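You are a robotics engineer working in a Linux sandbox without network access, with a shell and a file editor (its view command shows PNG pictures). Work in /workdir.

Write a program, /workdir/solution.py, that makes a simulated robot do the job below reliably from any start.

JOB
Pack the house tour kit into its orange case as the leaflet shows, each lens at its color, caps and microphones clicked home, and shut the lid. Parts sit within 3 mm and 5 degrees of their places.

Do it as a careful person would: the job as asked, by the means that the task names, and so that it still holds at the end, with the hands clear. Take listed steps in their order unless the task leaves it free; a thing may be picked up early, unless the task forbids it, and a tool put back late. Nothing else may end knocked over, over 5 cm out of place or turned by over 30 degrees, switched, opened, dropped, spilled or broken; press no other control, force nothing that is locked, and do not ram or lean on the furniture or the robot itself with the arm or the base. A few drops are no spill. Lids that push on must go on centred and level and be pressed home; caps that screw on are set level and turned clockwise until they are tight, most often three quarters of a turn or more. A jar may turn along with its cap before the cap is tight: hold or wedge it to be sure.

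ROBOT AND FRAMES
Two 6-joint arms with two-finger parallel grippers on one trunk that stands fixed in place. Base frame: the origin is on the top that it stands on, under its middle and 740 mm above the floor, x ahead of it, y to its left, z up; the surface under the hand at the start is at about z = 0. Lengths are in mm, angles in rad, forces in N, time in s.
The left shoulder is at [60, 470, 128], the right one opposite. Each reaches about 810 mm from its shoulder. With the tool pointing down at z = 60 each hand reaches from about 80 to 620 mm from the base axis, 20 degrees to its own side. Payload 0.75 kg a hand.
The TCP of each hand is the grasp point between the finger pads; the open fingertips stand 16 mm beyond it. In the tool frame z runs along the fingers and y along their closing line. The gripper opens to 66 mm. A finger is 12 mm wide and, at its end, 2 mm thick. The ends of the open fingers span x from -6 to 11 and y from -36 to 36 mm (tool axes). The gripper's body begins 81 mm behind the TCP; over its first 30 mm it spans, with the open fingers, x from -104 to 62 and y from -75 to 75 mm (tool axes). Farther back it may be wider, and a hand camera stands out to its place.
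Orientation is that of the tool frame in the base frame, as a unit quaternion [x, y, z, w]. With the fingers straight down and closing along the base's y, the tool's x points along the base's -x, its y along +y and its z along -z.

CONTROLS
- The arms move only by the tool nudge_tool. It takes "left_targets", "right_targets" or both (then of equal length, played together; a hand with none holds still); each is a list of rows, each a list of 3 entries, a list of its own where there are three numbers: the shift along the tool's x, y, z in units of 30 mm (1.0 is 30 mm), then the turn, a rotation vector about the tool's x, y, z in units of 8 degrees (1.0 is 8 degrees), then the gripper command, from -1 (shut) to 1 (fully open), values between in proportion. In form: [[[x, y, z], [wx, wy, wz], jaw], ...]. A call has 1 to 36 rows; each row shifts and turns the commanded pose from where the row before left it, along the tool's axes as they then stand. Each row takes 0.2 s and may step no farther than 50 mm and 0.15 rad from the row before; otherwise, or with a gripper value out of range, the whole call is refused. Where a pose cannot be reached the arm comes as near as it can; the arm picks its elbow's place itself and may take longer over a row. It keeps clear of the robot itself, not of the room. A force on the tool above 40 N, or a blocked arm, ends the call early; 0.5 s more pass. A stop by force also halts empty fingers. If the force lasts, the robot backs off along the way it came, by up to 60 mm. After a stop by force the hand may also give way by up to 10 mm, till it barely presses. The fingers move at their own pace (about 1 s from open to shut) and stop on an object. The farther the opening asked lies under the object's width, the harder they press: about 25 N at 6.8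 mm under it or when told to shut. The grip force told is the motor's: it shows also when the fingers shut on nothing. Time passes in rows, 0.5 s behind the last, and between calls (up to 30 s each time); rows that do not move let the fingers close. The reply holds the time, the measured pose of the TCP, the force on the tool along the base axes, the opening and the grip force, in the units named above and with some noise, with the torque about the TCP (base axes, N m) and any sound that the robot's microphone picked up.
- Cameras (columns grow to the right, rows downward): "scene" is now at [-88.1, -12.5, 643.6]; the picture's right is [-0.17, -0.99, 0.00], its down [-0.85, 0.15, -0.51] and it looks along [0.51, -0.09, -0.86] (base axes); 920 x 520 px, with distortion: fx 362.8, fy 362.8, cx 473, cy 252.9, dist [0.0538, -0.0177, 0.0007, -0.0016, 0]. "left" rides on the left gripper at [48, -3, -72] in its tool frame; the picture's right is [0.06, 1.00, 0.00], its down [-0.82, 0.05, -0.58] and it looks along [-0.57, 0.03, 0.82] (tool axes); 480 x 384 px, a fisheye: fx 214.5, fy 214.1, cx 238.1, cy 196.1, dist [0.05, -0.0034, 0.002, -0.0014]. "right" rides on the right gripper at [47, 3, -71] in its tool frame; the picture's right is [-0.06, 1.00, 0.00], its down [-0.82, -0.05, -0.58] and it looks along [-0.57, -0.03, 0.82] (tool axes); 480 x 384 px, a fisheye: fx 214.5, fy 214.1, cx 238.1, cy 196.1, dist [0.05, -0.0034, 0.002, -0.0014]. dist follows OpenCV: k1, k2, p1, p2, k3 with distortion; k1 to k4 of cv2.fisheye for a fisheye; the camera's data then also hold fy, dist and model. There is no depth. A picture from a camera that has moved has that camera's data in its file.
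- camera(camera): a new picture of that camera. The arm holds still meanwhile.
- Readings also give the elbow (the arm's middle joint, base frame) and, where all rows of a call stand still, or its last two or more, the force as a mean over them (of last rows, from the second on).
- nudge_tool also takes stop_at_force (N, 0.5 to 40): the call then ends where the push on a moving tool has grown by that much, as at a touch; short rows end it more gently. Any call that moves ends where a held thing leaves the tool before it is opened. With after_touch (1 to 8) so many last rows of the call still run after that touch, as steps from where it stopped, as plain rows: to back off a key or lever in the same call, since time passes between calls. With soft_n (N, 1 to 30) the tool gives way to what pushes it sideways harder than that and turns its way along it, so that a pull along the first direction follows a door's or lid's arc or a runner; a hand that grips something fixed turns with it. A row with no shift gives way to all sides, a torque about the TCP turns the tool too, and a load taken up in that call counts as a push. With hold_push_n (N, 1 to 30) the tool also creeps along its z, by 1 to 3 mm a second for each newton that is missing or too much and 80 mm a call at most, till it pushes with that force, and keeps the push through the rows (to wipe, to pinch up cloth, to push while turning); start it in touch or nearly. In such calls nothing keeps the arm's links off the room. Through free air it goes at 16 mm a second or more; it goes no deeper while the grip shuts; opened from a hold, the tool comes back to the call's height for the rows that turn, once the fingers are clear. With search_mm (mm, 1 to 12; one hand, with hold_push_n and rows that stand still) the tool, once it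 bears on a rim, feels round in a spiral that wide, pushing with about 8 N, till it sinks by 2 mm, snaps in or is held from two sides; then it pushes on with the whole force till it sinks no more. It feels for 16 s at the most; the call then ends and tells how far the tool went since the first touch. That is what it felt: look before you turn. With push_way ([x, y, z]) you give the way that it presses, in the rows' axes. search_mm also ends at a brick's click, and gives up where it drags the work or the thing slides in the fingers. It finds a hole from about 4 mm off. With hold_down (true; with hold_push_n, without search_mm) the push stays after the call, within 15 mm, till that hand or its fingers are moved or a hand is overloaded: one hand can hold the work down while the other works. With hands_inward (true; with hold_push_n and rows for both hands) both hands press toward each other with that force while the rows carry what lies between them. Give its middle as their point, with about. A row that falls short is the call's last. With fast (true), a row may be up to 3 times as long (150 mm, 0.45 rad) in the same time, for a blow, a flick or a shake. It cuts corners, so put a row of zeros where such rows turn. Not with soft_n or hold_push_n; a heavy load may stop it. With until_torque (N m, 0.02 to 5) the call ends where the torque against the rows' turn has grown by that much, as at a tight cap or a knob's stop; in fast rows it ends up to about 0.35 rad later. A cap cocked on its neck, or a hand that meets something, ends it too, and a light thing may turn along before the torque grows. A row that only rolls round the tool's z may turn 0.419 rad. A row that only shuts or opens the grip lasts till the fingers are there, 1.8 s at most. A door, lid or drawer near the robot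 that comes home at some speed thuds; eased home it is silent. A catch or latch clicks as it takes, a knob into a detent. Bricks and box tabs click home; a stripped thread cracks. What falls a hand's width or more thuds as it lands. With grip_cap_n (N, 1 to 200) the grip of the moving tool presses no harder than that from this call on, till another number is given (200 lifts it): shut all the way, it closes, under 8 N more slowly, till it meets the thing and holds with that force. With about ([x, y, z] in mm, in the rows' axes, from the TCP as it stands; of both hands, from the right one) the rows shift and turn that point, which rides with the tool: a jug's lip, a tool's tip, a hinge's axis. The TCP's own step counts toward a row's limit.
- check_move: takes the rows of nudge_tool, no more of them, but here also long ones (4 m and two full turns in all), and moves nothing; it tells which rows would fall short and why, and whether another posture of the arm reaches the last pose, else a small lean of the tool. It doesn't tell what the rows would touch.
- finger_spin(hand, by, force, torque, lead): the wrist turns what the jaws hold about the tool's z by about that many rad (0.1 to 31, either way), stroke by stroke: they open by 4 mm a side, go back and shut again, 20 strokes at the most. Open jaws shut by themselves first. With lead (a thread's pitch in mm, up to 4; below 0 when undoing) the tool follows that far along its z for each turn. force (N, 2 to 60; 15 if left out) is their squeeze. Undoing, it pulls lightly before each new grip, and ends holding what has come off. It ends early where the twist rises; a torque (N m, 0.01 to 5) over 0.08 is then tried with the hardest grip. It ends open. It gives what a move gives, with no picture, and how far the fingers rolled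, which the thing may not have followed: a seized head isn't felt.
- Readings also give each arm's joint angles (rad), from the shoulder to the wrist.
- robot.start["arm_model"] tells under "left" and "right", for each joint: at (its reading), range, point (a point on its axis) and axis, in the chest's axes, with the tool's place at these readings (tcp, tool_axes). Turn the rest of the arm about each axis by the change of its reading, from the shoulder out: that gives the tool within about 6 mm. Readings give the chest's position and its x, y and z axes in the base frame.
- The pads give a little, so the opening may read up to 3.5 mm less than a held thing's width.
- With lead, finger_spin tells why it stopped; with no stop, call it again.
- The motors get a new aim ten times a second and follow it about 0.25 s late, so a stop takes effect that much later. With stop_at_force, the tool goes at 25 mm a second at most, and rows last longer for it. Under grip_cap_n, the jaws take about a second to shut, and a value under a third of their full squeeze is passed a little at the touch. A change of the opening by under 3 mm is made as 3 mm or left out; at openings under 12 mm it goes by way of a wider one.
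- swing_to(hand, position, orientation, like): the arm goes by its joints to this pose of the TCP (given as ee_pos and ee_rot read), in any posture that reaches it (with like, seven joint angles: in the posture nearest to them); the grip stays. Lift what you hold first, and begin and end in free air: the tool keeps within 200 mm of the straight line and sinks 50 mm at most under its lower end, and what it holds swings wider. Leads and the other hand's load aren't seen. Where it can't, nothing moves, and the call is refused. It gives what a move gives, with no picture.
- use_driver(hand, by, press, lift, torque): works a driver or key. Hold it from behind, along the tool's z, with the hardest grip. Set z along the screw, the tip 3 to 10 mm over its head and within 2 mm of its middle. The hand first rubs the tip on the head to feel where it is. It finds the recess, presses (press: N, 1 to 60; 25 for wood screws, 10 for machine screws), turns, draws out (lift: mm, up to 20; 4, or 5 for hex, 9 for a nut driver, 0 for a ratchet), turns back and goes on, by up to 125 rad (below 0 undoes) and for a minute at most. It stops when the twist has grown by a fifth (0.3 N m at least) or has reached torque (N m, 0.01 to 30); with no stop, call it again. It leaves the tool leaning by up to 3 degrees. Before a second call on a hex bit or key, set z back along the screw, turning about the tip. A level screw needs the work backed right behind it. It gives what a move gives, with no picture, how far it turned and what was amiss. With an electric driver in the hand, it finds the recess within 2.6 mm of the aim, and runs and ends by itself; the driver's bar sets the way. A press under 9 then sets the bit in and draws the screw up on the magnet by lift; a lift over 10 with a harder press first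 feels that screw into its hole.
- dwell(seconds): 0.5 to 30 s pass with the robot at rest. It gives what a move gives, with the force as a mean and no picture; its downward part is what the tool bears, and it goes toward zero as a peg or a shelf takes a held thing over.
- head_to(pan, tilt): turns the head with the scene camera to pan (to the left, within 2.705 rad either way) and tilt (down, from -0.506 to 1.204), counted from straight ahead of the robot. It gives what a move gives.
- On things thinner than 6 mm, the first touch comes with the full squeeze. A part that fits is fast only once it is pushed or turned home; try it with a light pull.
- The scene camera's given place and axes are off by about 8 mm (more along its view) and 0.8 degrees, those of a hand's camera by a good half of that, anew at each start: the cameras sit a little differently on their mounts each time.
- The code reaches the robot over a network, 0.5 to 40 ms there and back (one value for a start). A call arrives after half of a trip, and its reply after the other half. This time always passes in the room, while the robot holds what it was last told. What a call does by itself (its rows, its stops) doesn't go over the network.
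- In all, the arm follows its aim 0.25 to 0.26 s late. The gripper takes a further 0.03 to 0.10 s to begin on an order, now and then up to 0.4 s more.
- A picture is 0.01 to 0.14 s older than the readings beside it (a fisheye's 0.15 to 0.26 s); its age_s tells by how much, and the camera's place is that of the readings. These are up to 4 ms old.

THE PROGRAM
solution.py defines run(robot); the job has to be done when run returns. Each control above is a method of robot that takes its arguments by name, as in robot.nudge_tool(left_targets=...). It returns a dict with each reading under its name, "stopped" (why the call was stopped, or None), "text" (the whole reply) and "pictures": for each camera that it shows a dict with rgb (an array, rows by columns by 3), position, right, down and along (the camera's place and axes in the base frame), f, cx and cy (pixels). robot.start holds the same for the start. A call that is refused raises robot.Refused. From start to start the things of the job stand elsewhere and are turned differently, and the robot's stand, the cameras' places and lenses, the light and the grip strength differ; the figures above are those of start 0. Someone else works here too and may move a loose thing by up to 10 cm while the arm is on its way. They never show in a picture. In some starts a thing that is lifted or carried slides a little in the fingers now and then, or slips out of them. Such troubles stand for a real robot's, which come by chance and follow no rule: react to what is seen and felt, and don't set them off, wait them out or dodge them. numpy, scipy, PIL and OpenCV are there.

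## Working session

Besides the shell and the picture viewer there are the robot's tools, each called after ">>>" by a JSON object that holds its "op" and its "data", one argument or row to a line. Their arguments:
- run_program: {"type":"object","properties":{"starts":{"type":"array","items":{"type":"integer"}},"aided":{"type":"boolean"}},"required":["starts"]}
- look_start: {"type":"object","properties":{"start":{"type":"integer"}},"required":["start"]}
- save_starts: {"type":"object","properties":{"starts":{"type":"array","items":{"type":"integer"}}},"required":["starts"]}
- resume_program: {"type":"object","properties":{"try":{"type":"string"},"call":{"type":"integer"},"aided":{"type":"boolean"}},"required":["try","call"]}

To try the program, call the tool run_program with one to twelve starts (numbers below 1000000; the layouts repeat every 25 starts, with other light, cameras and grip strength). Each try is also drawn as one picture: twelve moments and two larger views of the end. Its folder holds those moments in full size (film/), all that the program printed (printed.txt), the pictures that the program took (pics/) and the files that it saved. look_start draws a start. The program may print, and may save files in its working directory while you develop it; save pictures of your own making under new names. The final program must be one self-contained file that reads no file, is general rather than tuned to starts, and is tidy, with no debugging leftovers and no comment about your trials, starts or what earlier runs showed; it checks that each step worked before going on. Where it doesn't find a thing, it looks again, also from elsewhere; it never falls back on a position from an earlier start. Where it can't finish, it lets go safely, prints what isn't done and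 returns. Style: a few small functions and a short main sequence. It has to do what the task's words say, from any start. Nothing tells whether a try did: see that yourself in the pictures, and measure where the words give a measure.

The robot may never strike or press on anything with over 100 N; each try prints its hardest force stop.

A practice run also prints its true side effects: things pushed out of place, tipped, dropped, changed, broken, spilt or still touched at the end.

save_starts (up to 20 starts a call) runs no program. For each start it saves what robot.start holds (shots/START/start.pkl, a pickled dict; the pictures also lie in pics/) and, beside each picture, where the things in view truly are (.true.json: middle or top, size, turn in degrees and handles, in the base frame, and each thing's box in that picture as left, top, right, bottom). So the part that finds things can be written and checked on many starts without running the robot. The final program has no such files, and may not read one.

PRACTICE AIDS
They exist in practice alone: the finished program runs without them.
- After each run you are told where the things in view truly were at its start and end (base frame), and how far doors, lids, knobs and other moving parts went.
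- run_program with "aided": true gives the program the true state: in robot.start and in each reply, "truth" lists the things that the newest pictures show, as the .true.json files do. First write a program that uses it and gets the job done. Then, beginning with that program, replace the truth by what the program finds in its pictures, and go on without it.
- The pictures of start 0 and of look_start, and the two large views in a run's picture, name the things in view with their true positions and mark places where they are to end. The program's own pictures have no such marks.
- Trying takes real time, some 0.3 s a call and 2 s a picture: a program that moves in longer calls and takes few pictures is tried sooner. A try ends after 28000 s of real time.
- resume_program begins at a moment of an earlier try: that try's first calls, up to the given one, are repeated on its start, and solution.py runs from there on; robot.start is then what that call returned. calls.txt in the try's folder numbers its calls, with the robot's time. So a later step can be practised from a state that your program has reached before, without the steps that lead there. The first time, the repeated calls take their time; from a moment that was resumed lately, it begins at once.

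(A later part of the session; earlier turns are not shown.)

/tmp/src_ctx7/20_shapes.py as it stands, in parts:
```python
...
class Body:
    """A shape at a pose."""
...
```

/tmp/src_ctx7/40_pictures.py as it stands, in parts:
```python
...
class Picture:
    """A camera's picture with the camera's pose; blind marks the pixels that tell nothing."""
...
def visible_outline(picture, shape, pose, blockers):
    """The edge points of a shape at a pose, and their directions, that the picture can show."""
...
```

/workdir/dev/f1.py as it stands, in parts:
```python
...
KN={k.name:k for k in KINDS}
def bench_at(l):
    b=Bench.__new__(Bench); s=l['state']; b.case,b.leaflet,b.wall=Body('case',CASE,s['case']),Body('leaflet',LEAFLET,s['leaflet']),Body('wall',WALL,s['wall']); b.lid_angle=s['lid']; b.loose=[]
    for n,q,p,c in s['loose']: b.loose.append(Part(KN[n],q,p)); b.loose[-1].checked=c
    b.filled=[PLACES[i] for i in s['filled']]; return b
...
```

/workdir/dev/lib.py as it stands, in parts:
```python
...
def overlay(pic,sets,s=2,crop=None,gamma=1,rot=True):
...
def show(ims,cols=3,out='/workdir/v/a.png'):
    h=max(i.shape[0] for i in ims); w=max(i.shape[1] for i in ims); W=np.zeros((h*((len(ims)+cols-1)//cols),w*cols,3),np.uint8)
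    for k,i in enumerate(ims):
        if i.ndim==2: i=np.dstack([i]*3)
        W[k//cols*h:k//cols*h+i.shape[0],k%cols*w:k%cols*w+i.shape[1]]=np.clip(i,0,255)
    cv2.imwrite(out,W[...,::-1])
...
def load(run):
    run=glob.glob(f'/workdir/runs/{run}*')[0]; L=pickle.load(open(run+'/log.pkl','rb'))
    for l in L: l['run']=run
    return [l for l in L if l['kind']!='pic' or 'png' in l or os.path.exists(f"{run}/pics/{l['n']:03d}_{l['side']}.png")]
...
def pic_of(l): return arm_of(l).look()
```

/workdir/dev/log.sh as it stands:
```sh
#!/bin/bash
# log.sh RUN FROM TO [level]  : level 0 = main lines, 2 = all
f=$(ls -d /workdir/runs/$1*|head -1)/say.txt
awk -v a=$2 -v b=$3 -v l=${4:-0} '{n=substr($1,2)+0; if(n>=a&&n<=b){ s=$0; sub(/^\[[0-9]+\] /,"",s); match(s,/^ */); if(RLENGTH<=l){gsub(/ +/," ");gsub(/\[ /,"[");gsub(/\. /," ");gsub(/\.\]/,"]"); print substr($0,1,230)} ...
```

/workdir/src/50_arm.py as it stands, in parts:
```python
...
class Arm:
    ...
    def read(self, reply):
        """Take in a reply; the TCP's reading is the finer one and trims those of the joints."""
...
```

>>> {"op": "run_program", "data": {
  "starts": [125,126,129,133,134,135,139,140,142,144,145,130],
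  "aided": true
}}

```text
start 125: the program ran to its end; ended at 1644 s after 869 calls; force stops 0; side effects: none; picture: runs/025_start125/film.png
truly, at the start (base frame, mm): orange kit case middle [257.0, -64.0, 18.0], turned -89.0 degrees; blue lens middle [77.0, 221.0, 17.0], turned -167.0 degrees; green lens middle [131.0, 344.0, 15.0], turned 86.0 degrees; red lens middle [224.0, 192.0, 21.0], turned -6.0 degrees; microphone charger middle [244.0, -308.0, 13.0], turned 169.0 degrees; camera battery middle [337.0, -239.0, 20.0], turned -170.0 degrees; camera battery middle [414.0, -237.0, 20.0], turned -173.0 degrees; video light middle [351.0, -333.0, 21.0], turned -143.0 degrees; tour camera middle [255.0, -518.0, 21.0], turned -170.0 degrees; folded tripod middle [366.0, 188.0, 14.0], turned -90.0 degrees; lens cap middle [254.0, 128.0, 6.0], turned -163.0 degrees; lens cap middle [289.0, 243.0, 6.0], turned -128.0 degrees; lens cap middle [351.0, 307.0, 6.0], turned -1.0 degrees; clip microphone middle [58.0, -293.0, 7.0], turned -52.0 degrees; clip microphone middle [93.0, -351.0, 7.0], turned -8.0 degrees; kit case lid middle [395.0, -61.0, 122.0], turned to 105.0 degrees (shut 0.0, open 105.0)
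truly, at the end (base frame, mm): orange kit case middle [257.0, -64.0, 18.0], turned -89.0 degrees; green lens middle [208.0, -16.0, 37.0], turned 137.0 degrees; red lens middle [209.0, -71.0, 31.0], turned 70.0 degrees; microphone charger middle [211.0, -150.0, 33.0], turned -89.0 degrees; camera battery middle [259.0, 41.0, 31.0], turned -89.0 degrees; camera battery middle [260.0, -8.0, 31.0], turned 91.0 degrees; video light middle [265.0, -86.0, 31.0], turned -89.0 degrees; tour camera middle [306.0, -158.0, 31.0], turned -89.0 degrees; folded tripod middle [308.0, -3.0, 34.0], turned -89.0 degrees; lens cap middle [207.0, 39.0, 50.0], turned -88.0 degrees; lens cap middle [208.0, -16.0, 50.0], turned -67.0 degrees; lens cap middle [351.0, 307.0, 6.0], turned -1.0 degrees; clip microphone middle [211.0, -131.0, 46.0], turned 91.0 degrees; clip microphone middle [212.0, -169.0, 46.0], turned 91.0 degrees; leaflet middle [496.0, 306.0, 133.0], turned -90.0 degrees
truly, parts that move: kit case lid turns from 0 (shut) to 105 (open) degrees: 105 at the start, -0 to 105 on the way, -0 at the end
Setback: the right arm fell short.
Setback: the right arm fell short.
FAILED cap no cap is to be found
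869 calls 1644 s 2700 real 152 cpu

start 126: the program ran to its end; ended at 1896 s after 1055 calls; force stops 1, the hardest at 40 N; side effects: none; picture: runs/025_start126/film.png
truly, at the start (base frame, mm): orange kit case middle [339.0, -28.0, 18.0], turned -88.0 degrees; blue lens middle [259.0, 257.0, 17.0], turned -23.0 degrees; green lens middle [120.0, 277.0, 15.0], turned -126.0 degrees; red lens middle [204.0, 196.0, 21.0], turned -124.0 degrees; camera battery middle [432.0, -335.0, 20.0], turned -36.0 degrees; camera battery middle [261.0, -230.0, 20.0], turned -41.0 degrees; video light middle [522.0, -258.0, 21.0], turned -52.0 degrees; tour camera middle [343.0, -227.0, 21.0], turned -121.0 degrees; folded tripod middle [434.0, 268.0, 14.0], turned -97.0 degrees; lens cap middle [184.0, 78.0, 6.0], turned -132.0 degrees; lens cap middle [364.0, 183.0, 6.0], turned -145.0 degrees; lens cap middle [218.0, 376.0, 6.0], turned 8.0 degrees; clip microphone middle [168.0, -224.0, 7.0], turned 158.0 degrees; clip microphone middle [165.0, -313.0, 7.0], turned -146.0 degrees; kit case lid middle [478.0, -24.0, 122.0], turned to 105.0 degrees (shut 0.0, open 105.0); leaflet middle [581.0, 297.0, 133.0], turned -88.0 degrees
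truly, at the end (base frame, mm): orange kit case middle [384.0, 50.0, 18.0], turned -74.0 degrees; clip microphone middle [352.0, 300.0, 14.0], turned 135.0 degrees; leaflet middle [581.0, 297.0, 133.0], turned -88.0 degrees
truly, parts that move: kit case lid turns from 0 (shut) to 105 (open) degrees: 105 at the start, 0.1 to 105 on the way, 0.1 at the end
Setback: the right arm was stopped: stopped in row 6 (right hand): the held thing left the tool; the commanded pose is now the measured one.
Setback: the right arm was stopped: stopped in row 1 (right hand): the held thing left the tool; the commanded pose is now the measured one.
FAILED camera no camera is to be found
Setback: the right arm was stopped: stopped in row 7 (right hand): the held thing left the tool; the commanded pose is now the measured one.
Setback: the right arm was stopped: stopped in row 1 (right hand): the force on the tool passed its limit at 40 N (the readings are from after the stop); the commanded pose is now the measured one.
Setback: the right arm was stopped: stopped in row 22 (right hand): the arm was blocked (hand on something outside); the commanded pose is now the measured one.
Setback: the case is not where it was seen.
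Setback: the case is not where it was seen.
Setback: the case is not where it was seen.
FAILED microphone the case is not where it was seen
Setback: the case is not where it was seen.
Setback: the case is not where it was seen.
Setback: the case is not where it was seen.
Setback: the case is not where it was seen.
Setback: the case is not where it was seen.
Setback: the case is not where it was seen.
FAILED microphone the case is not where it was seen
Setback: the grip missed the lid's tab.
Setback: the grip missed the lid's tab.
Setback: the grip missed the lid's tab.
Setback: the grip missed the lid's tab.
Not done: the grip missed the lid's tab. The lid is not shut; still to be packed: camera, microphone.
1055 calls 1896 s 3240 real 156 cpu

start 129: the program ran to its end; ended at 1455 s after 856 calls; force stops 0; side effects: none; picture: runs/025_start129/film.png
truly, at the start (base frame, mm): orange kit case middle [206.0, 29.0, 18.0], turned -80.0 degrees; blue lens middle [163.0, 222.0, 17.0], turned -100.0 degrees; green lens middle [205.0, 414.0, 15.0], turned -97.0 degrees; red lens middle [20.0, 106.0, 21.0], turned -176.0 degrees; microphone charger middle [284.0, -369.0, 13.0], turned 14.0 degrees; camera battery middle [201.0, -304.0, 20.0], turned -144.0 degrees; camera battery middle [171.0, -191.0, 20.0], turned 47.0 degrees; video light middle [505.0, -188.0, 21.0], turned -147.0 degrees; tour camera middle [382.0, -106.0, 21.0], turned -74.0 degrees; folded tripod middle [373.0, 395.0, 14.0], turned 88.0 degrees; lens cap middle [396.0, 151.0, 6.0], turned 58.0 degrees; lens cap middle [231.0, 328.0, 6.0], turned 16.0 degrees; lens cap middle [274.0, 471.0, 6.0], turned 44.0 degrees; clip microphone middle [379.0, -240.0, 7.0],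 turned 10.0 degrees; clip microphone middle [74.0, -339.0, 7.0], turned 5.0 degrees; leaflet middle [547.0, 396.0, 133.0], turned -91.0 degrees
truly, at the end (base frame, mm): orange kit case middle [200.0, 57.0, 18.0], turned -75.0 degrees; red lens middle [155.0, 39.0, 31.0], turned 110.0 degrees; microphone charger middle [177.0, -37.0, 33.0], turned -75.0 degrees; camera battery middle [250.0, -158.0, 20.0], turned -90.0 degrees; camera battery middle [176.0, 160.0, 31.0], turned -75.0 degrees; video light middle [213.0, 38.0, 31.0], turned -75.0 degrees; lens cap middle [155.0, 39.0, 50.0], turned 73.0 degrees; lens cap middle [140.0, 92.0, 50.0], turned 32.0 degrees; lens cap middle [126.0, 145.0, 50.0], turned 59.0 degrees; clip microphone middle [172.0, -18.0, 46.0], turned 105.0 degrees; clip microphone middle [182.0, -55.0, 46.0], turned 106.0 degrees; leaflet middle [547.0, 396.0, 133.0], turned -91.0 degrees
truly, parts that move: kit case lid turns from 0 (shut) to 105 (open) degrees: 105 at the start, -0 to 105 on the way, -0 at the end
Setback: no free way for the left arm.
Setback: no free way for the left arm.
Setback: the battery is not where it was seen.
Setback: the battery is not where it was seen.
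Setback: the right arm cannot reach.
Setback: the right arm cannot reach.
Setback: the right arm cannot reach.
Setback: the right arm cannot reach.
Setback: the right arm cannot reach.
Setback: the battery is not where it was seen.
FAILED battery the battery is not where it was seen
Setback: the charger is not where it was seen.
Setback: the charger is not where it was seen.
856 calls 1456 s 2535 real 130 cpu

start 133: the program ran to its end; ended at 1282 s after 791 calls; force stops 4, the hardest at 41 N; side effects: none; picture: runs/025_start133/film.png
truly, at the start (base frame, mm): orange kit case middle [336.0, -91.0, 18.0], turned -98.0 degrees; blue lens middle [102.0, 131.0, 17.0], turned -156.0 degrees; green lens middle [141.0, 283.0, 15.0], turned 11.0 degrees; red lens middle [270.0, 102.0, 21.0], turned 57.0 degrees; microphone charger middle [112.0, -138.0, 13.0], turned -42.0 degrees; camera battery middle [116.0, -280.0, 20.0], turned 159.0 degrees; video light middle [391.0, -465.0, 21.0], turned -80.0 degrees; tour camera middle [537.0, -410.0, 21.0], turned 173.0 degrees; folded tripod middle [414.0, 183.0, 14.0], turned 1.0 degrees; lens cap middle [348.0, 122.0, 6.0], turned 15.0 degrees; lens cap middle [206.0, 197.0, 6.0], turned -169.0 degrees; lens cap middle [313.0, 299.0, 6.0], turned 162.0 degrees; clip microphone middle [355.0, -330.0, 7.0], turned 16.0 degrees; clip microphone middle [175.0, -366.0, 7.0], turned 56.0 degrees; kit case lid middle [473.0, -110.0, 122.0], turned to 105.0 degrees (shut 0.0, open 105.0); leaflet middle [585.0, 256.0, 133.0], turned -90.0 degrees
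truly, at the end (base frame, mm): orange kit case middle [306.0, -110.0, 18.0], turned -89.0 degrees; blue lens middle [257.0, -7.0, 35.0], turned 147.0 degrees; microphone charger middle [259.0, -196.0, 33.0], turned 91.0 degrees; camera battery middle [309.0, -5.0, 31.0], turned 91.0 degrees; camera battery middle [393.0, -419.0, 20.0], turned 0.0 degrees; video light middle [314.0, -132.0, 31.0], turned -89.0 degrees; lens cap middle [258.0, -117.0, 50.0], turned 90.0 degrees; lens cap middle [257.0, -7.0, 50.0], turned -168.0 degrees; lens cap middle [257.0, -62.0, 50.0], turned -153.0 degrees; clip microphone middle [258.0, -177.0, 46.0], turned 91.0 degrees; leaflet middle [585.0, 256.0, 133.0], turned -90.0 degrees
truly, parts that move: kit case lid turns from 0 (shut) to 105 (open) degrees: 105 at the start, -0 to 105 on the way, -0 at the end
Setback: the right arm was stopped: stopped in row 4 (right hand): the force on the tool passed its limit at 40 N (the readings are from after the stop); the commanded pose is now the measured one.
Setback: the right arm was stopped: stopped in row 2 (right hand): the force on the tool passed its limit at 40 N (the readings are from after the stop); the commanded pose is now the measured one.
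Setback: the right arm was stopped: stopped in row 7 (right hand): the force on the tool passed its limit at 41 N (the readings are from after the stop); the commanded pose is now the measured one.
Setback: the grip missed the battery.
Setback: the right arm was stopped: stopped in row 9 (right hand): the force on the tool passed its limit at 40 N (the readings are from after the stop); the commanded pose is now the measured one.
Setback: the case is not where it was seen.
FAILED battery the case is not where it was seen
791 calls 1282 s 2238 real 111 cpu

start 134: the program ran to its end; ended at 1057 s after 696 calls; force stops 0; side effects: none; picture: runs/025_start134/film.png
truly, at the start (base frame, mm): orange kit case middle [306.0, -45.0, 18.0], turned -83.0 degrees; blue lens middle [183.0, 218.0, 17.0], turned -2.0 degrees; green lens middle [132.0, 175.0, 15.0], turned -5.0 degrees; red lens middle [101.0, 87.0, 21.0], turned -71.0 degrees; microphone charger middle [304.0, -287.0, 13.0], turned -39.0 degrees; camera battery middle [526.0, -423.0, 20.0], turned 166.0 degrees; camera battery middle [132.0, -105.0, 20.0], turned 63.0 degrees; video light middle [376.0, -382.0, 21.0], turned -25.0 degrees; folded tripod middle [54.0, 291.0, 14.0], turned -176.0 degrees; lens cap middle [343.0, 166.0, 6.0], turned 115.0 degrees; lens cap middle [272.0, 177.0, 6.0], turned 84.0 degrees; lens cap middle [277.0, 355.0, 6.0], turned -91.0 degrees; clip microphone middle [207.0, -359.0, 7.0], turned -145.0 degrees; clip microphone middle [271.0, -521.0, 7.0], turned 8.0 degrees; kit case lid middle [444.0, -28.0, 122.0], turned to 105.0 degrees (shut 0.0, open 105.0); leaflet middle [547.0, 290.0, 133.0], turned -94.0 degrees
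truly, at the end (base frame, mm): orange kit case middle [279.0, 1.0, 18.0], turned -101.0 degrees; blue lens middle [251.0, 113.0, 35.0], turned 1.0 degrees; microphone charger middle [216.0, -73.0, 33.0], turned 79.0 degrees; camera battery middle [293.0, 55.0, 31.0], turned -101.0 degrees; camera battery middle [303.0, 104.0, 31.0], turned -101.0 degrees; video light middle [282.0, -22.0, 31.0], turned -100.0 degrees; tour camera middle [308.0, -100.0, 31.0], turned -101.0 degrees; folded tripod middle [340.0, 51.0, 34.0], turned -101.0 degrees; lens cap middle [241.0, 60.0, 50.0], turned -32.0 degrees; lens cap middle [231.0, 5.0, 50.0], turned 133.0 degrees; lens cap middle [251.0, 113.0, 50.0], turned -119.0 degrees; leaflet middle [547.0, 290.0, 133.0], turned -94.0 degrees
truly, parts that move: kit case lid turns from 0 (shut) to 105 (open) degrees: 105 at the start, -0 to 105 on the way, -0 at the end
696 calls 1057 s 1840 real 82 cpu

start 135: the program ran to its end; ended at 1080 s after 684 calls; force stops 0; side effects: none; picture: runs/025_start135/film.png
truly, at the start (base frame, mm): orange kit case middle [341.0, -35.0, 18.0], turned -79.0 degrees; blue lens middle [80.0, 191.0, 17.0], turned 120.0 degrees; green lens middle [228.0, 276.0, 15.0], turned -112.0 degrees; red lens middle [211.0, 204.0, 21.0], turned 75.0 degrees; microphone charger middle [443.0, -284.0, 13.0], turned -86.0 degrees; camera battery middle [93.0, -264.0, 20.0], turned 125.0 degrees; camera battery middle [249.0, -255.0, 20.0], turned 1.0 degrees; video light middle [334.0, -299.0, 21.0], turned -118.0 degrees; folded tripod middle [407.0, 216.0, 14.0], turned -72.0 degrees; lens cap middle [288.0, 180.0, 6.0], turned 155.0 degrees; lens cap middle [324.0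, 271.0, 6.0], turned -87.0 degrees; lens cap middle [251.0, 395.0, 6.0], turned -25.0 degrees; clip microphone middle [107.0, -352.0, 7.0], turned 162.0 degrees; clip microphone middle [187.0, -425.0, 7.0], turned 44.0 degrees; kit case lid middle [477.0, -9.0, 122.0], turned to 105.0 degrees (shut 0.0, open 105.0); leaflet middle [599.0, 348.0, 133.0], turned -89.0 degrees
truly, at the end (base frame, mm): orange kit case middle [264.0, -24.0, 18.0], turned -83.0 degrees; blue lens middle [204.0, 74.0, 35.0], turned 82.0 degrees; microphone charger middle [226.0, -113.0, 33.0], turned -83.0 degrees; camera battery middle [262.0, 32.0, 31.0], turned 97.0 degrees; camera battery middle [255.0, 81.0, 31.0], turned 97.0 degrees; video light middle [275.0, -44.0, 31.0], turned -84.0 degrees; folded tripod middle [309.0, 42.0, 34.0], turned -83.0 degrees; lens cap middle [204.0, 74.0, 50.0], turned 103.0 degrees; lens cap middle [211.0, 20.0, 50.0], turned -35.0 degrees; lens cap middle [218.0, -35.0, 50.0], turned 28.0 degrees; leaflet middle [599.0, 348.0, 133.0], turned -89.0 degrees
truly, parts that move: kit case lid turns from 0 (shut) to 105 (open) degrees: 105 at the start, -0 to 105 on the way, -0 at the end
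Setback: the right arm was stopped: stopped in row 12 (right hand): the arm was blocked (hand on something outside); the commanded pose is now the measured one.
Setback: the grip missed the camera.
684 calls 1080 s 1884 real 96 cpu

start 139: the program ran to its end; ended at 1134 s after 722 calls; force stops 0; side effects: none; picture: runs/025_start139/film.png
truly, at the start (base frame, mm): orange kit case middle [324.0, -15.0, 18.0], turned -99.0 degrees; blue lens middle [175.0, 286.0, 17.0], turned 108.0 degrees; green lens middle [255.0, 307.0, 15.0], turned 162.0 degrees; red lens middle [276.0, 187.0, 21.0], turned 116.0 degrees; microphone charger middle [430.0, -341.0, 13.0], turned 171.0 degrees; camera battery middle [140.0, -31.0, 20.0], turned -53.0 degrees; camera battery middle [349.0, -418.0, 20.0], turned -171.0 degrees; tour camera middle [265.0, -311.0, 21.0], turned -25.0 degrees; folded tripod middle [248.0, 430.0, 14.0], turned 16.0 degrees; lens cap middle [393.0, 196.0, 6.0], turned -66.0 degrees; lens cap middle [325.0, 263.0, 6.0], turned -12.0 degrees; lens cap middle [348.0, 393.0, 6.0], turned -122.0 degrees; clip microphone middle [118.0, -213.0, 7.0], turned 142.0 degrees; clip microphone middle [182.0, -428.0, 7.0], turned -6.0 degrees; kit case lid middle [461.0, -36.0, 122.0], turned to 105.0 degrees (shut 0.0, open 105.0); leaflet middle [565.0, 271.0, 133.0], turned -94.0 degrees
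truly, at the end (base frame, mm): orange kit case middle [323.0, -15.0, 18.0], turned -99.0 degrees; blue lens middle [293.0, 96.0, 35.0], turned 115.0 degrees; microphone charger middle [264.0, -91.0, 33.0], turned -99.0 degrees; camera battery middle [344.0, 89.0, 31.0], turned -99.0 degrees; camera battery middle [336.0, 39.0, 31.0], turned 81.0 degrees; video light middle [328.0, -38.0, 31.0], turned -99.0 degrees; tour camera middle [356.0, -116.0, 31.0], turned -99.0 degrees; folded tripod middle [384.0, 37.0, 34.0], turned -99.0 degrees; lens cap middle [284.0, 41.0, 50.0], turned -115.0 degrees; lens cap middle [276.0, -13.0, 50.0], turned -36.0 degrees; lens cap middle [293.0, 96.0, 50.0], turned -161.0 degrees; leaflet middle [565.0, 271.0, 133.0], turned -94.0 degrees
truly, parts that move: kit case lid turns from 0 (shut) to 105 (open) degrees: 105 at the start, -0 to 105 on the way, -0 at the end
Setback: no free way for the right arm.
Setback: the right arm was stopped: stopped in row 12 (right hand): the held thing left the tool; the commanded pose is now the measured one.
Setback: the green lens is not where it was seen.
722 calls 1134 s 1966 real 90 cpu

start 140: the program ran to its end; ended at 1389 s after 818 calls; force stops 1, the hardest at 40 N; side effects: none; picture: runs/025_start140/film.png
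truly, at the start (base frame, mm): orange kit case middle [360.0, 3.0, 18.0], turned -87.0 degrees; blue lens middle [228.0, 226.0, 17.0], turned -61.0 degrees; green lens middle [211.0, 394.0, 15.0], turned -61.0 degrees; red lens middle [98.0, 187.0, 21.0], turned -107.0 degrees; microphone charger middle [273.0, -447.0, 13.0], turned -177.0 degrees; camera battery middle [524.0, -235.0, 20.0], turned -47.0 degrees; camera battery middle [524.0, -104.0, 20.0], turned -104.0 degrees; video light middle [330.0, -217.0, 21.0], turned 44.0 degrees; tour camera middle [356.0, -317.0, 21.0], turned 49.0 degrees; folded tripod middle [434.0, 352.0, 14.0], turned 11.0 degrees; lens cap middle [422.0, 193.0, 6.0], turned -114.0 degrees; lens cap middle [329.0, 287.0, 6.0], turned 167.0 degrees; lens cap middle [339.0, 477.0, 6.0], turned 7.0 degrees; clip microphone middle [208.0, -227.0, 7.0], turned 31.0 degrees; clip microphone middle [177.0, -161.0, 7.0], turned 175.0 degrees; leaflet middle [613.0, 338.0, 133.0], turned -89.0 degrees
truly, at the end (base frame, mm): orange kit case middle [377.0, 9.0, 18.0], turned -72.0 degrees; blue lens middle [299.0, 94.0, 35.0], turned -59.0 degrees; green lens middle [316.0, 42.0, 37.0], turned -87.0 degrees; red lens middle [333.0, -11.0, 31.0], turned -121.0 degrees; microphone charger middle [358.0, -86.0, 33.0], turned -72.0 degrees; camera battery middle [348.0, 111.0, 31.0], turned -72.0 degrees; camera battery middle [363.0, 64.0, 31.0], turned 108.0 degrees; video light middle [392.0, -9.0, 31.0], turned -72.0 degrees; tour camera middle [452.0, -65.0, 31.0], turned -72.0 degrees; folded tripod middle [407.0, 84.0, 34.0], turned -72.0 degrees; lens cap middle [333.0, -11.0, 50.0], turned 157.0 degrees; lens cap middle [299.0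, 94.0, 50.0], turned 139.0 degrees; lens cap middle [316.0, 42.0, 50.0], turned -48.0 degrees; clip microphone middle [364.0, -104.0, 46.0], turned 108.0 degrees; clip microphone middle [352.0, -68.0, 46.0], turned 108.0 degrees; leaflet middle [613.0, 338.0, 133.0], turned -89.0 degrees
truly, parts that move: kit case lid turns from 0 (shut) to 105 (open) degrees: 105 at the start, -0 to 105 on the way, -0 at the end
Setback: the views of the case disagree.
Setback: the left arm was stopped: stopped in row 8 (left hand): the held thing left the tool; the commanded pose is now the measured one.
Setback: the left arm was stopped: stopped in row 5 (left hand): the held thing left the tool; the commanded pose is now the measured one.
Setback: the right arm was stopped: stopped in row 6 (right hand): the force on the tool passed its limit at 40 N (the readings are from after the stop); the commanded pose is now the measured one.
Setback: the battery is not where it was seen.
Setback: the case is not where it was seen.
Setback: the right arm was stopped: stopped in row 7 (right hand): the held thing left the tool; the commanded pose is now the measured one.
818 calls 1388 s 2472 real 126 cpu

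start 142: the program ran to its end; ended at 1054 s after 689 calls; force stops 1, the hardest at 40 N; side effects: none; picture: runs/025_start142/film.png
truly, at the start (base frame, mm): orange kit case middle [346.0, -48.0, 18.0], turned -80.0 degrees; blue lens middle [252.0, 250.0, 17.0], turned 86.0 degrees; green lens middle [235.0, 399.0, 15.0], turned 37.0 degrees; red lens middle [188.0, 107.0, 21.0], turned 41.0 degrees; microphone charger middle [83.0, -135.0, 13.0], turned -36.0 degrees; camera battery middle [169.0, -217.0, 20.0], turned -163.0 degrees; video light middle [354.0, -368.0, 21.0], turned -169.0 degrees; tour camera middle [360.0, -296.0, 21.0], turned 97.0 degrees; folded tripod middle [420.0, 267.0, 14.0], turned 74.0 degrees; lens cap middle [321.0, 156.0, 6.0], turned -39.0 degrees; lens cap middle [324.0, 231.0, 6.0], turned 160.0 degrees; lens cap middle [395.0, 386.0, 6.0], turned -8.0 degrees; clip microphone middle [204.0, -268.0, 7.0], turned -178.0 degrees; clip microphone middle [272.0, -324.0, 7.0], turned 136.0 degrees; kit case lid middle [483.0, -25.0, 122.0], turned to 105.0 degrees (shut 0.0, open 105.0); leaflet middle [579.0, 346.0, 133.0], turned -89.0 degrees
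truly, at the end (base frame, mm): orange kit case middle [364.0, -24.0, 18.0], turned -73.0 degrees; microphone charger middle [344.0, -120.0, 33.0], turned 107.0 degrees; clip microphone middle [349.0, -138.0, 46.0], turned 107.0 degrees; leaflet middle [579.0, 346.0, 133.0], turned -89.0 degrees
truly, parts that move: kit case lid turns from 0 (shut) to 105 (open) degrees: 105 at the start, -0 to 105 on the way, -0 at the end
Setback: the tripod is not where it was seen.
Setback: the right arm was stopped: stopped in row 1 (right hand): the force on the tool passed its limit at 40 N (the readings are from after the stop); the commanded pose is now the measured one.
689 calls 1054 s 1915 real 86 cpu

start 144: the program ran to its end; ended at 1640 s after 883 calls; force stops 0; side effects: none; picture: runs/025_start144/film.png
truly, at the start (base frame, mm): orange kit case middle [227.0, 94.0, 18.0], turned -4.0 degrees; blue lens middle [115.0, 285.0, 17.0], turned -68.0 degrees; green lens middle [197.0, 274.0, 15.0], turned 144.0 degrees; red lens middle [24.0, 159.0, 21.0], turned 148.0 degrees; microphone charger middle [209.0, -423.0, 13.0], turned -57.0 degrees; camera battery middle [86.0, -330.0, 20.0], turned 10.0 degrees; camera battery middle [241.0, -39.0, 20.0], turned -33.0 degrees; video light middle [150.0, -195.0, 21.0], turned 155.0 degrees; tour camera middle [265.0, -170.0, 21.0], turned -110.0 degrees; folded tripod middle [349.0, 383.0, 14.0], turned 84.0 degrees; lens cap middle [265.0, 247.0, 6.0], turned -54.0 degrees; lens cap middle [346.0, 271.0, 6.0], turned 124.0 degrees; lens cap middle [261.0, 404.0, 6.0], turned -71.0 degrees; clip microphone middle [57.0, -238.0, 7.0], turned 172.0 degrees; clip microphone middle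 [340.0, -184.0, 7.0], turned 45.0 degrees; kit case lid middle [236.0, 232.0, 122.0], turned to 105.0 degrees (shut 0.0, open 105.0)
truly, at the end (base frame, mm): orange kit case middle [293.0, -43.0, 18.0], turned -18.0 degrees; blue lens middle [178.0, -56.0, 35.0], turned -174.0 degrees; green lens middle [231.0, -74.0, 37.0], turned 66.0 degrees; red lens middle [284.0, -90.0, 31.0], turned -52.0 degrees; microphone charger middle [360.0, -115.0, 33.0], turned -18.0 degrees; camera battery middle [194.0, -7.0, 31.0], turned 162.0 degrees; camera battery middle [242.0, -22.0, 31.0], turned 162.0 degrees; video light middle [316.0, -41.0, 31.0], turned -18.0 degrees; folded tripod middle [251.0, 25.0, 34.0], turned -18.0 degrees; lens cap middle [178.0, -56.0, 50.0], turned -10.0 degrees; lens cap middle [231.0, -74.0, 50.0], turned 7.0 degrees; lens cap middle [261.0, 404.0, 6.0], turned -71.0 degrees; clip microphone middle [342.0, -109.0, 46.0], turned 162.0 degrees; clip microphone middle [378.0, -121.0, 46.0], turned 162.0 degrees; leaflet middle [537.0, 343.0, 133.0], turned -90.0 degrees
truly, parts that move: kit case lid turns from 0 (shut) to 105 (open) degrees: 105 at the start, -0 to 105 on the way, -0 at the end
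Setback: the case is not where it was seen.
Setback: the case is not where it was seen.
Setback: the left arm was stopped: stopped in row 5 (left hand): the held thing left the tool; the commanded pose is now the measured one.
Setback: no hand can get at the cap.
Setback: no hand can get at the cap.
Setback: no hand can get at the cap.
Setback: no hand can get at the cap.
Setback: no hand can get at the cap.
Setback: no hand can get at the cap.
FAILED cap no hand can get at the cap
883 calls 1640 s 2965 real 340 cpu

start 145: the program ran to its end; ended at 974 s after 550 calls; force stops 0; side effects: none; picture: runs/025_start145/film.png
truly, at the start (base frame, mm): orange kit case middle [329.0, 35.0, 18.0], turned -92.0 degrees; blue lens middle [267.0, 339.0, 17.0], turned 11.0 degrees; green lens middle [168.0, 353.0, 15.0], turned 169.0 degrees; red lens middle [282.0, 226.0, 21.0], turned -58.0 degrees; microphone charger middle [148.0, -72.0, 13.0], turned 115.0 degrees; camera battery middle [289.0, -245.0, 20.0], turned 21.0 degrees; video light middle [362.0, -176.0, 21.0], turned -12.0 degrees; folded tripod middle [110.0, 54.0, 14.0], turned -98.0 degrees; lens cap middle [399.0, 234.0, 6.0], turned -138.0 degrees; lens cap middle [362.0, 303.0, 6.0], turned 92.0 degrees; lens cap middle [389.0, 467.0, 6.0], turned -20.0 degrees; clip microphone middle [118.0, -211.0, 7.0], turned 86.0 degrees; clip microphone middle [270.0, -406.0, 7.0], turned -142.0 degrees; kit case lid middle [468.0, 30.0, 122.0], turned to 105.0 degrees (shut 0.0, open 105.0); leaflet middle [584.0, 413.0, 133.0], turned -92.0 degrees
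truly, at the end (base frame, mm): orange kit case middle [330.0, 35.0, 18.0], turned -92.0 degrees; camera battery middle [504.0, 55.0, 20.0], turned -140.0 degrees; camera battery middle [289.0, -245.0, 20.0], turned 21.0 degrees; folded tripod middle [110.0, 54.0, 14.0], turned -98.0 degrees; leaflet middle [584.0, 413.0, 133.0], turned -92.0 degrees
truly, parts that move: kit case lid turns from 0 (shut) to 105 (open) degrees: 105 at the start, -0 to 105 on the way, -0 at the end
Setback: the tripod is not where it was seen.
Setback: the tripod is not where it was seen.
Setback: the tripod is not where it was seen.
Setback: the tripod is not where it was seen.
Setback: the tripod is not where it was seen.
Setback: the tripod is not where it was seen.
FAILED tripod the tripod is not where it was seen
Setback: no hand can get at the battery.
Setback: no hand can get at the battery.
Setback: no hand can get at the battery.
Setback: no hand can get at the battery.
Setback: no hand can get at the battery.
Setback: no hand can get at the battery.
FAILED battery no hand can get at the battery
Setback: no hand can get at the battery.
Setback: no hand can get at the battery.
Setback: no hand can get at the battery.
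Setback: no hand can get at the battery.
Setback: no hand can get at the battery.
Setback: no hand can get at the battery.
FAILED battery no hand can get at the battery
550 calls 974 s 1662 real 132 cpu

start 130: the program ran to its end; ended at 1799 s after 845 calls; force stops 0; side effects: none; picture: runs/025_start130/film.png
truly, at the start (base frame, mm): orange kit case middle [351.0, 3.0, 18.0], turned -159.0 degrees; blue lens middle [283.0, 183.0, 17.0], turned 1.0 degrees; green lens middle [126.0, 291.0, 15.0], turned 110.0 degrees; red lens middle [207.0, 232.0, 21.0], turned -15.0 degrees; microphone charger middle [288.0, -245.0, 13.0], turned 24.0 degrees; camera battery middle [509.0, -352.0, 20.0], turned -121.0 degrees; video light middle [233.0, -461.0, 21.0], turned -178.0 degrees; tour camera middle [380.0, -443.0, 21.0], turned -25.0 degrees; folded tripod middle [421.0, 236.0, 14.0], turned -113.0 degrees; lens cap middle [340.0, 204.0, 6.0], turned -91.0 degrees; lens cap middle [289.0, 290.0, 6.0], turned -59.0 degrees; lens cap middle [364.0, 345.0, 6.0], turned -119.0 degrees; clip microphone middle [285.0, -380.0, 7.0], turned -151.0 degrees; clip microphone middle [133.0, -333.0, 7.0], turned 11.0 degrees; kit case lid middle [401.0, -127.0, 122.0], turned to 105.0 degrees (shut 0.0, open 105.0); leaflet middle [603.0, 369.0, 133.0], turned -87.0 degrees
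truly, at the end (base frame, mm): orange kit case middle [351.0, 3.0, 18.0], turned -159.0 degrees; microphone charger middle [288.0, -245.0, 13.0], turned 24.0 degrees; camera battery middle [405.0, -239.0, 20.0], turned -158.0 degrees; camera battery middle [369.0, -324.0, 20.0], turned -135.0 degrees; clip microphone middle [285.0, -380.0, 7.0], turned -151.0 degrees; clip microphone middle [133.0, -333.0, 7.0], turned 11.0 degrees; leaflet middle [603.0, 369.0, 133.0], turned -87.0 degrees
truly, parts that move: kit case lid turns from 0 (shut) to 105 (open) degrees: 105 at the start, -0 to 105 on the way, -0 at the end
Setback: the tripod is not where it was seen.
Setback: the battery does not go in.
Setback: the battery is not where it was seen.
Setback: the battery is not where it was seen.
Setback: the battery is not where it was seen.
Setback: the battery is not where it was seen.
Setback: the battery is not where it was seen.
FAILED battery the battery is not where it was seen
Setback: the grip missed the battery.
Setback: the battery is not where it was seen.
Setback: the battery is not where it was seen.
Setback: the battery is not where it was seen.
Setback: the battery is not where it was seen.
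Setback: the battery is not where it was seen.
FAILED battery the battery is not where it was seen
Setback: no hand can get at the charger.
Setback: no hand can get at the charger.
Setback: no hand can get at the charger.
Setback: no hand can get at the charger.
Setback: no hand can get at the charger.
Setback: no hand can get at the charger.
FAILED charger no hand can get at the charger
845 calls 1799 s 3037 real 305 cpu
```

```bash
cd /workdir
grep -n "stock\|search\|REACH\|PRINT\|leaflet" runs/025_start125/say.txt | cut -c1-260 | head -50
```

```text
2:[6] leaflet [411.2 294.2   0. ]
15:[35] leaflet [407.  301.4   0. ]
16:[35] stock 0 [('charger', 0.95, 'E -1 -3 0 y-1'), ('battery', 0.97, 'E -0 -4 0 y2'), ('battery', 0.94, 'E -3 -8 0 y-15'), ('cap', 0.93, 'E 5 -4 0 y0'), ('camera', 0.89, 'E -5 -4 0 y2'), ('cap', 0.93, 'E 4 -4 0 y0'), ('light', 0.86, 'E -3 -5 0 y-0'), ('micro
17:[38] stock 13 [('microphone', 0.61, 'E!folded tripod 6 -44 -7 y33 TILT')]
18:[40] stock 14 [('tripod', 0.83, 'E 1 -1 -0 y0')]
19:[42] search [ 420. -150.   12.] 21.0 True
20:[42] stock 14 []
21:[45] search [510.  60.  12.] 21.0 True
22:[45] stock 14 []
23:[48] search [510. 180.  12.] 21.0 True
24:[48] stock 14 [('tripod', 0.76, 'E 4 22 -0 y-178')]
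25:[51] stock 14 []
26:[53] search [510. 390.  12.] 21.0 True
27:[53] stock 14 [('tripod', 0.78, 'E 5 3 -0 y-2')]
28:[55] search [390.   0.  12.] 16.0 True
29:[55] stock 14 []
30:[55] search [450. 390.  12.] 7.0 False
31:[58] search [ 570. -210.   12.] 7.0 True
32:[58] stock 14 []
33:[58] search [ 360. -120.   12.] 5.0 False
34:[61] search [510. 540.  12.] 4.1 True
35:[61] stock 14 []
36:[63] search [-60.  30.  12.] 3.5 True
37:[63] stock 14 []
38:[63] search [450. 330.  12.] 3.1 False
39:[63] search [360. -30.  12.] 3.0 False
40:[66] search [540. -90.  12.] 3.0 True
41:[66] stock 14 []
42:[69] search [  0. 300.  12.] 3.0 True
43:[69] stock 14 []
44:[72] search [   0. -300.   12.] 2.8 True
45:[72] stock 14 []
46:[74] search [-30. -90.  12.] 2.5 True
47:[74] stock 14 []
48:[77] search [210. 510.  12.] 2.5 True
49:[77] stock 14 []
50:[79] stock 13 [('tripod', 0.74, 'E 4 -2 -0 y0')]
51:[81] stock 13 [('tripod', 0.8, 'E 5 -2 -0 y0')]
83:[116] stock 12 [('camera', 0.88, 'E -4 -3 0 y-2')]
117:[152] stock 11 [('light', 0.77, 'E -3 -4 0 y-0')]
152:[189] stock 10 [('battery', 0.98, 'E -1 -5 0 y0')]
193:[232] stock 9 [('battery', 0.95, 'E -1 -6 0 y-4')]
230:[272] stock 8 []
231:[274] stock 8 [('blue lens', 0.87, 'E 4 -0 0 y0')]
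232:[276] stock 8 []
233:[279] search [510. 420.  12.] 7.7 True
234:[279] stock 7 [('charger', 0.66, 'E!lens cap 124 189 7 y3')]
235:[281] search [420.   0.  12.] 7.7 True
236:[281] stock 8 []
237:[284] search [510.  90.  12.] 6.3 True
```

```bash
cd /workdir && cat dev/all.py dev/lib.py dev/k1.py dev/f1.py
```

```text
exec(open('/workdir/dev/lib.py').read()); exec(open('/workdir/dev/hooks.py').read())
LAY=pickle.load(open('/workdir/dev/layouts.pkl','rb'))
LF=pickle.load(open('/workdir/dev/leaflets.pkl','rb')) if os.path.exists('/workdir/dev/leaflets.pkl') else {}
class R: pass
def bench_of(n):
    r=R(); r.start=pickle.load(open(f'/workdir/shots/{n}/start.pkl','rb')); b=Bench(r); from_truth(b,list(LAY[n%25].values()))
    if n%25 in LF: b.wall.pose=shift(12)@LF[n%25][1]
    if n%25 in LF and not any(t['name']=='leaflet' for t in LAY[n%25].values()): b.leaflet.pose=LF[n%25][0]
    return b
COL=dict(table=(0,90,0),dark=(110,110,110),white=(255,255,255),yellow=(255,255,0),teal=(0,180,180),blue=(50,80,255),green=(80,255,80),red=(255,0,0),cyan=(255,0,255),orange=(255,128,0))
def cmap(c): 
    L=np.array([c.like[k] for k in COL]); return np.array(list(COL.values()))[L.argmax(0)]*L.max(0)[...,None]*(.4+.6*c.open[...,None])
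def start_picture(n):
    b=bench_of(n); p=Picture(b.robot.start['pictures']['scene'])
    for a in b.arms:
        u,f,t=arm_frames(a.sign,a.joints)
        for T,B in ((u,np.vstack([UPPER_ARM,[(0,0,60,50),(0,0,120,50),(60,0,300,55)]])),(f,FOREARM),(t,HAND),(t@shift(y=33),FINGER),(t@shift(y=-33),FINGER*(1,-1,1,1))):
            for c,r in zip(apply(T,B[:,:3]),B[:,3]):
                if dot(c-p.eye,p.pose[:3,2])>60: cv2.circle(p.blind,tuple(p.project(c).astype(int).tolist()),int((r+10)*p.focus[0]/dot(c-p.eye,p.pose[:3,2])*1.15),1,-1)
    return b,p
yaw=lambda T:np.arctan2(T[1,0],T[0,0])/DEG
wrap=lambda a,m=360:(a+m/2)%m-m/2
Arm.look=_look; Arm.send=_send
import pickle,glob,sys,time,json,os
exec(''.join(open(f).read()+'\n\n' for f in sorted(glob.glob('/workdir/src/*.py'))))
np.set_printoptions(precision=2,suppress=True,linewidth=200)
def overlay(pic,sets,s=2,crop=None,gamma=1,rot=True):
    im=cv2.resize((255*(np.clip(pic.rgb,0,255)/255)**gamma).astype(np.uint8),None,fx=s,fy=s,interpolation=cv2.INTER_CUBIC)
    for P,col in zip(sets,[(0,255,255),(255,0,255),(255,255,0),(255,0,0),(0,0,255)]*9):
        if len(P):
            for p in (pic.project(P)+.5)*s-.5:
                if abs(p).max()<1e4: cv2.circle(im,(int(p[0]*16),int(p[1]*16)),9,col,-1,cv2.LINE_AA,4)
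    if crop is not None:
        c,r=crop; c=(pic.project(np.array(c,float))*s).astype(int); r=int(r*s); im=cv2.copyMakeBorder(im,2*r,2*r,2*r,2*r,0); c=np.clip(c,-r,np.array(im.shape[1::-1])-3*r); im=im[c[1]+r:c[1]+3*r,c[0]+r:c[0]+3*r]
    return im[::-1,::-1] if pic.fisheye and rot else im
def show(ims,cols=3,out='/workdir/v/a.png'):
    h=max(i.shape[0] for i in ims); w=max(i.shape[1] for i in ims); W=np.zeros((h*((len(ims)+cols-1)//cols),w*cols,3),np.uint8)
    for k,i in enumerate(ims):
        if i.ndim==2: i=np.dstack([i]*3)
        W[k//cols*h:k//cols*h+i.shape[0],k%cols*w:k%cols*w+i.shape[1]]=np.clip(i,0,255)
    cv2.imwrite(out,W[...,::-1])
from PIL import Image
def load(run):
    run=glob.glob(f'/workdir/runs/{run}*')[0]; L=pickle.load(open(run+'/log.pkl','rb'))
    for l in L: l['run']=run
    return [l for l in L if l['kind']!='pic' or 'png' in l or os.path.exists(f"{run}/pics/{l['n']:03d}_{l['side']}.png")]
class _R:
    def camera(s,camera): return {'pictures':{camera:s.c}}
def arm_of(l):
    a=Arm.__new__(Arm); a.robot=_R(); a.side=l['side']; a.sign=1 if a.side=='right' else -1
    for k in ('readings','offsets','mount','opening'): setattr(a,k,l[k])
    a.robot.c=dict(l['shot'],rgb=cv2.imdecode(l['png'],1) if 'png' in l else np.array(Image.open(f"{l['run']}/pics/{l['n']:03d}_{l['side']}.png").convert('RGB'))); return a
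def pic_of(l): return arm_of(l).look()
__name__='x'
exec(open('/workdir/dev/f1.py').read())
# gaps of the model at a call:  k1.py RUN call side
L=load(sys.argv[1]); n=int(sys.argv[2]); side=sys.argv[3]
l=[l for l in L if l['kind']=='pic' and l['n']<=n and l['side']==side][-1]; b=bench_at(l); a=arm_of(l); q=[x for x in L if x['kind']=='aim' and x['n']<=n and x['side']==side][-1]['q']; a.readings=q
a.opening=[x for x in L if x['kind']=='call' and x['n']<=n and side+'_grip_width' in x['reply']][-1]['reply'][side+'_grip_width']
u,f,t=arm_frames(a.sign,a.joints); print('q',a.joints,'tcp',origin(t),'lean',lean_of(t)/DEG,'open',a.opening)
print('tool axes in case',(inverse(b.case.pose)@t)[:3].round(2))
for body in b.bodies():
    o=Obstacles([body],-np.inf)
    for name,(fr,Bl) in zip('upper fore hand f1 f2'.split(),[(u,UPPER_ARM),(f,FOREARM),*hand_balls(t,a.opening)]):
        g=o.gaps(fr[None],Bl)[0]
        if g.min()<25: 
            c=apply(fr,Bl[g.argmin()][None,:3]); print(body.name,name,round(g.min(),1),Bl[g.argmin()],'in body',apply(inverse(body.pose),c)[0])
p=pic_of(l); show([overlay(p,[visible_outline(p,LID,b.lid.pose,[])[0]],s=2)],1)
exec(open('/workdir/dev/all.py').read())
KN={k.name:k for k in KINDS}
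def bench_at(l):
    b=Bench.__new__(Bench); s=l['state']; b.case,b.leaflet,b.wall=Body('case',CASE,s['case']),Body('leaflet',LEAFLET,s['leaflet']),Body('wall',WALL,s['wall']); b.lid_angle=s['lid']; b.loose=[]
    for n,q,p,c in s['loose']: b.loose.append(Part(KN[n],q,p)); b.loose[-1].checked=c
    b.filled=[PLACES[i] for i in s['filled']]; return b
if __name__=='__main__':
    l=[l for l in load(sys.argv[1]) if l['kind']=='pic' and l['n']==int(sys.argv[2])][0]; b=bench_at(l); p=pic_of(l)
    T=[t for t in l['truth'] if t['name']=='video light'][0]; tp=part_pose(T)
    part=min(b.loose,key=lambda q:length(q.centre-T['centre'])); print(part.name,part.quality,part.centre,T); b.loose.remove(part)
    c=Colours(p,b.bodies(),5).within_table()
    for k in (LIGHT,TRIPOD): print(k.name,[round(float(m.quality),2) for m in c.match(k.shape,poses_at(k,k.rests[0],np.array(T['centre'])),30,2.5)[:3]])
    print(c.refine(LIGHT.shape,tp,9,1.5).quality, c.blobs())
    show([overlay(p,[visible_outline(p,LIGHT.shape,tp,[])[0]],s=1.5),overlay(p,[],s=1.5)*0+cv2.resize(np.dstack([length(c.excess)*600*c.open]*3),None,fx=1.5,fy=1.5)[::-1,::-1]],2)
```

```bash
cd /workdir && cat > dev/pics.py <<'EOF'
# pics.py RUN n n n ... : pictures with what the program believes (cyan loose, magenta case/lid/leaflet), truth centres (yellow)
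__name__='x'
exec(open('/workdir/dev/f1.py').read())
L=load(sys.argv[1]); ims=[]; S=float(os.environ.get('S',1.3)); C=int(os.environ.get('C',3))
for n in map(int,sys.argv[2:]):
    l=[l for l in L if l['kind'] in('pic','scene') and l['n']<=n][-1]
    if l['kind']=='scene':
        s=([x for x in L if x['kind']=='pic' and x['n']>l['n']]+[x for x in L if x['kind']=='pic'][-1:])[0]; b=bench_at(s); p=Picture(dict(l['shot'],rgb=cv2.imdecode(l['png'],1)),s['state']['scene'])
    else: b=bench_at(l); p=pic_of(l)
    E=lambda B:np.vstack([np.zeros((0,3))]+[visible_outline(p,x.shape,x.pose,[])[0] for x in B])
    held=[Body('h',KN[l['held']].shape,l['tool']@l['hold'])] if l.get('held') else []
    im=overlay(p,[E(b.loose+held),E([b.lid,b.leaflet,b.case])[::3]] if not os.environ.get('RAW') else [],s=S,gamma=float(os.environ.get('G',.8))).copy()
    cv2.putText(im,f"{l['n']} {l.get('tag','')} {l.get('side','')}",(5,18),0,.6,(255,255,0),2); ims.append(im)
show(ims,min(C,len(ims)))
EOF
dev/log.sh 025_start125 272 870 0 | grep -v "OFFER\|IN \|BOTTOM\|SITS\|grip \|\[\]$" | cut -c1-150 | awk 'NR<=12 || /cap|REACH|PRINT/' | head -50; python3 dev/pics.py 025_start125 35 38 40 48 53 79
```

```text
[274] stock 8 [('blue lens', 0.87, 'E 4 -0 0 y0')]
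[279] search [510 420 12] 7.7 True
[279] stock 7 [('charger', 0.66, 'E!lens cap 124 189 7 y3')]
[281] search [420 0 12] 7.7 True
[284] search [510 90 12] 6.3 True
[284] stock 8 [('charger', 0.63, 'E!lens cap 220 -182 7 y-86')]
[284] search [480 300 12] 6.1 False
[286] search [420 -180 12] 6.0 True
[289] search [480 390 12] 4.1 True
[292] search [540 -240 12] 3.8 True
[294] search [210 -510 12] 2.5 True
[300] stock 7 [('microphone', 0.85, 'E -2 -1 -0 y-0')]
[307] stock 6 [('cap', 0.82, 'E 3 -2 0 y0')]
[307] inspected cap 0.88 E 3 -2 0 y0
[355] stock 5 [('cap', 0.94, 'E 4 -4 0 y0'), ('green lens', 0.83, 'E 5 -1 0 y0')]
[432] MOVE cap left 38.8 packs 15 797.4
[461] stock 3 [('cap', 0.93, 'E 5 -4 0 y0'), ('cap', 0.93, 'E 4 -4 0 y0'), ('microphone', 0.94, 'E -1 -2 -0 y7')]
[465] stock 4 [('cap', 0.76, 'E 6 -4 0 y0')]
[465] inspected cap 0.9 E 4 -3 0 y0
[465] MOVE cap left 38.8 packs 15 846.5
[495] stock 4 [('cap', 0.93, 'E 5 -4 0 y0')]
[505] stock 4 [('charger', 0.61, 'E!lens cap 119 190 7 y-1')]
[511] stock 5 [('cap', 0.82, 'E 9 -9 0 y0')]
[512] REACH right hand out of reach, approached as far as the arm can: row 2 (row 2: the arm is stretched; short by 11.0 mm and 0.017 rad) [39.2 54.3 
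[512] PRINT Setback: the right arm fell short.
[514] REACH right hand out of reach, approached as far as the arm can: row 7 (row 7: joint 3 at its end (1 is at the shoulder); short by 42.0 mm and 0
[514] PRINT Setback: the right arm fell short.
[521] stock 5 [('cap', 0.94, 'E 5 -4 0 y0')]
[536] stock 5 [('cap', 0.84, 'E 6 -5 0 y0')]
[621] PRINT FAILED cap no cap is to be found
```

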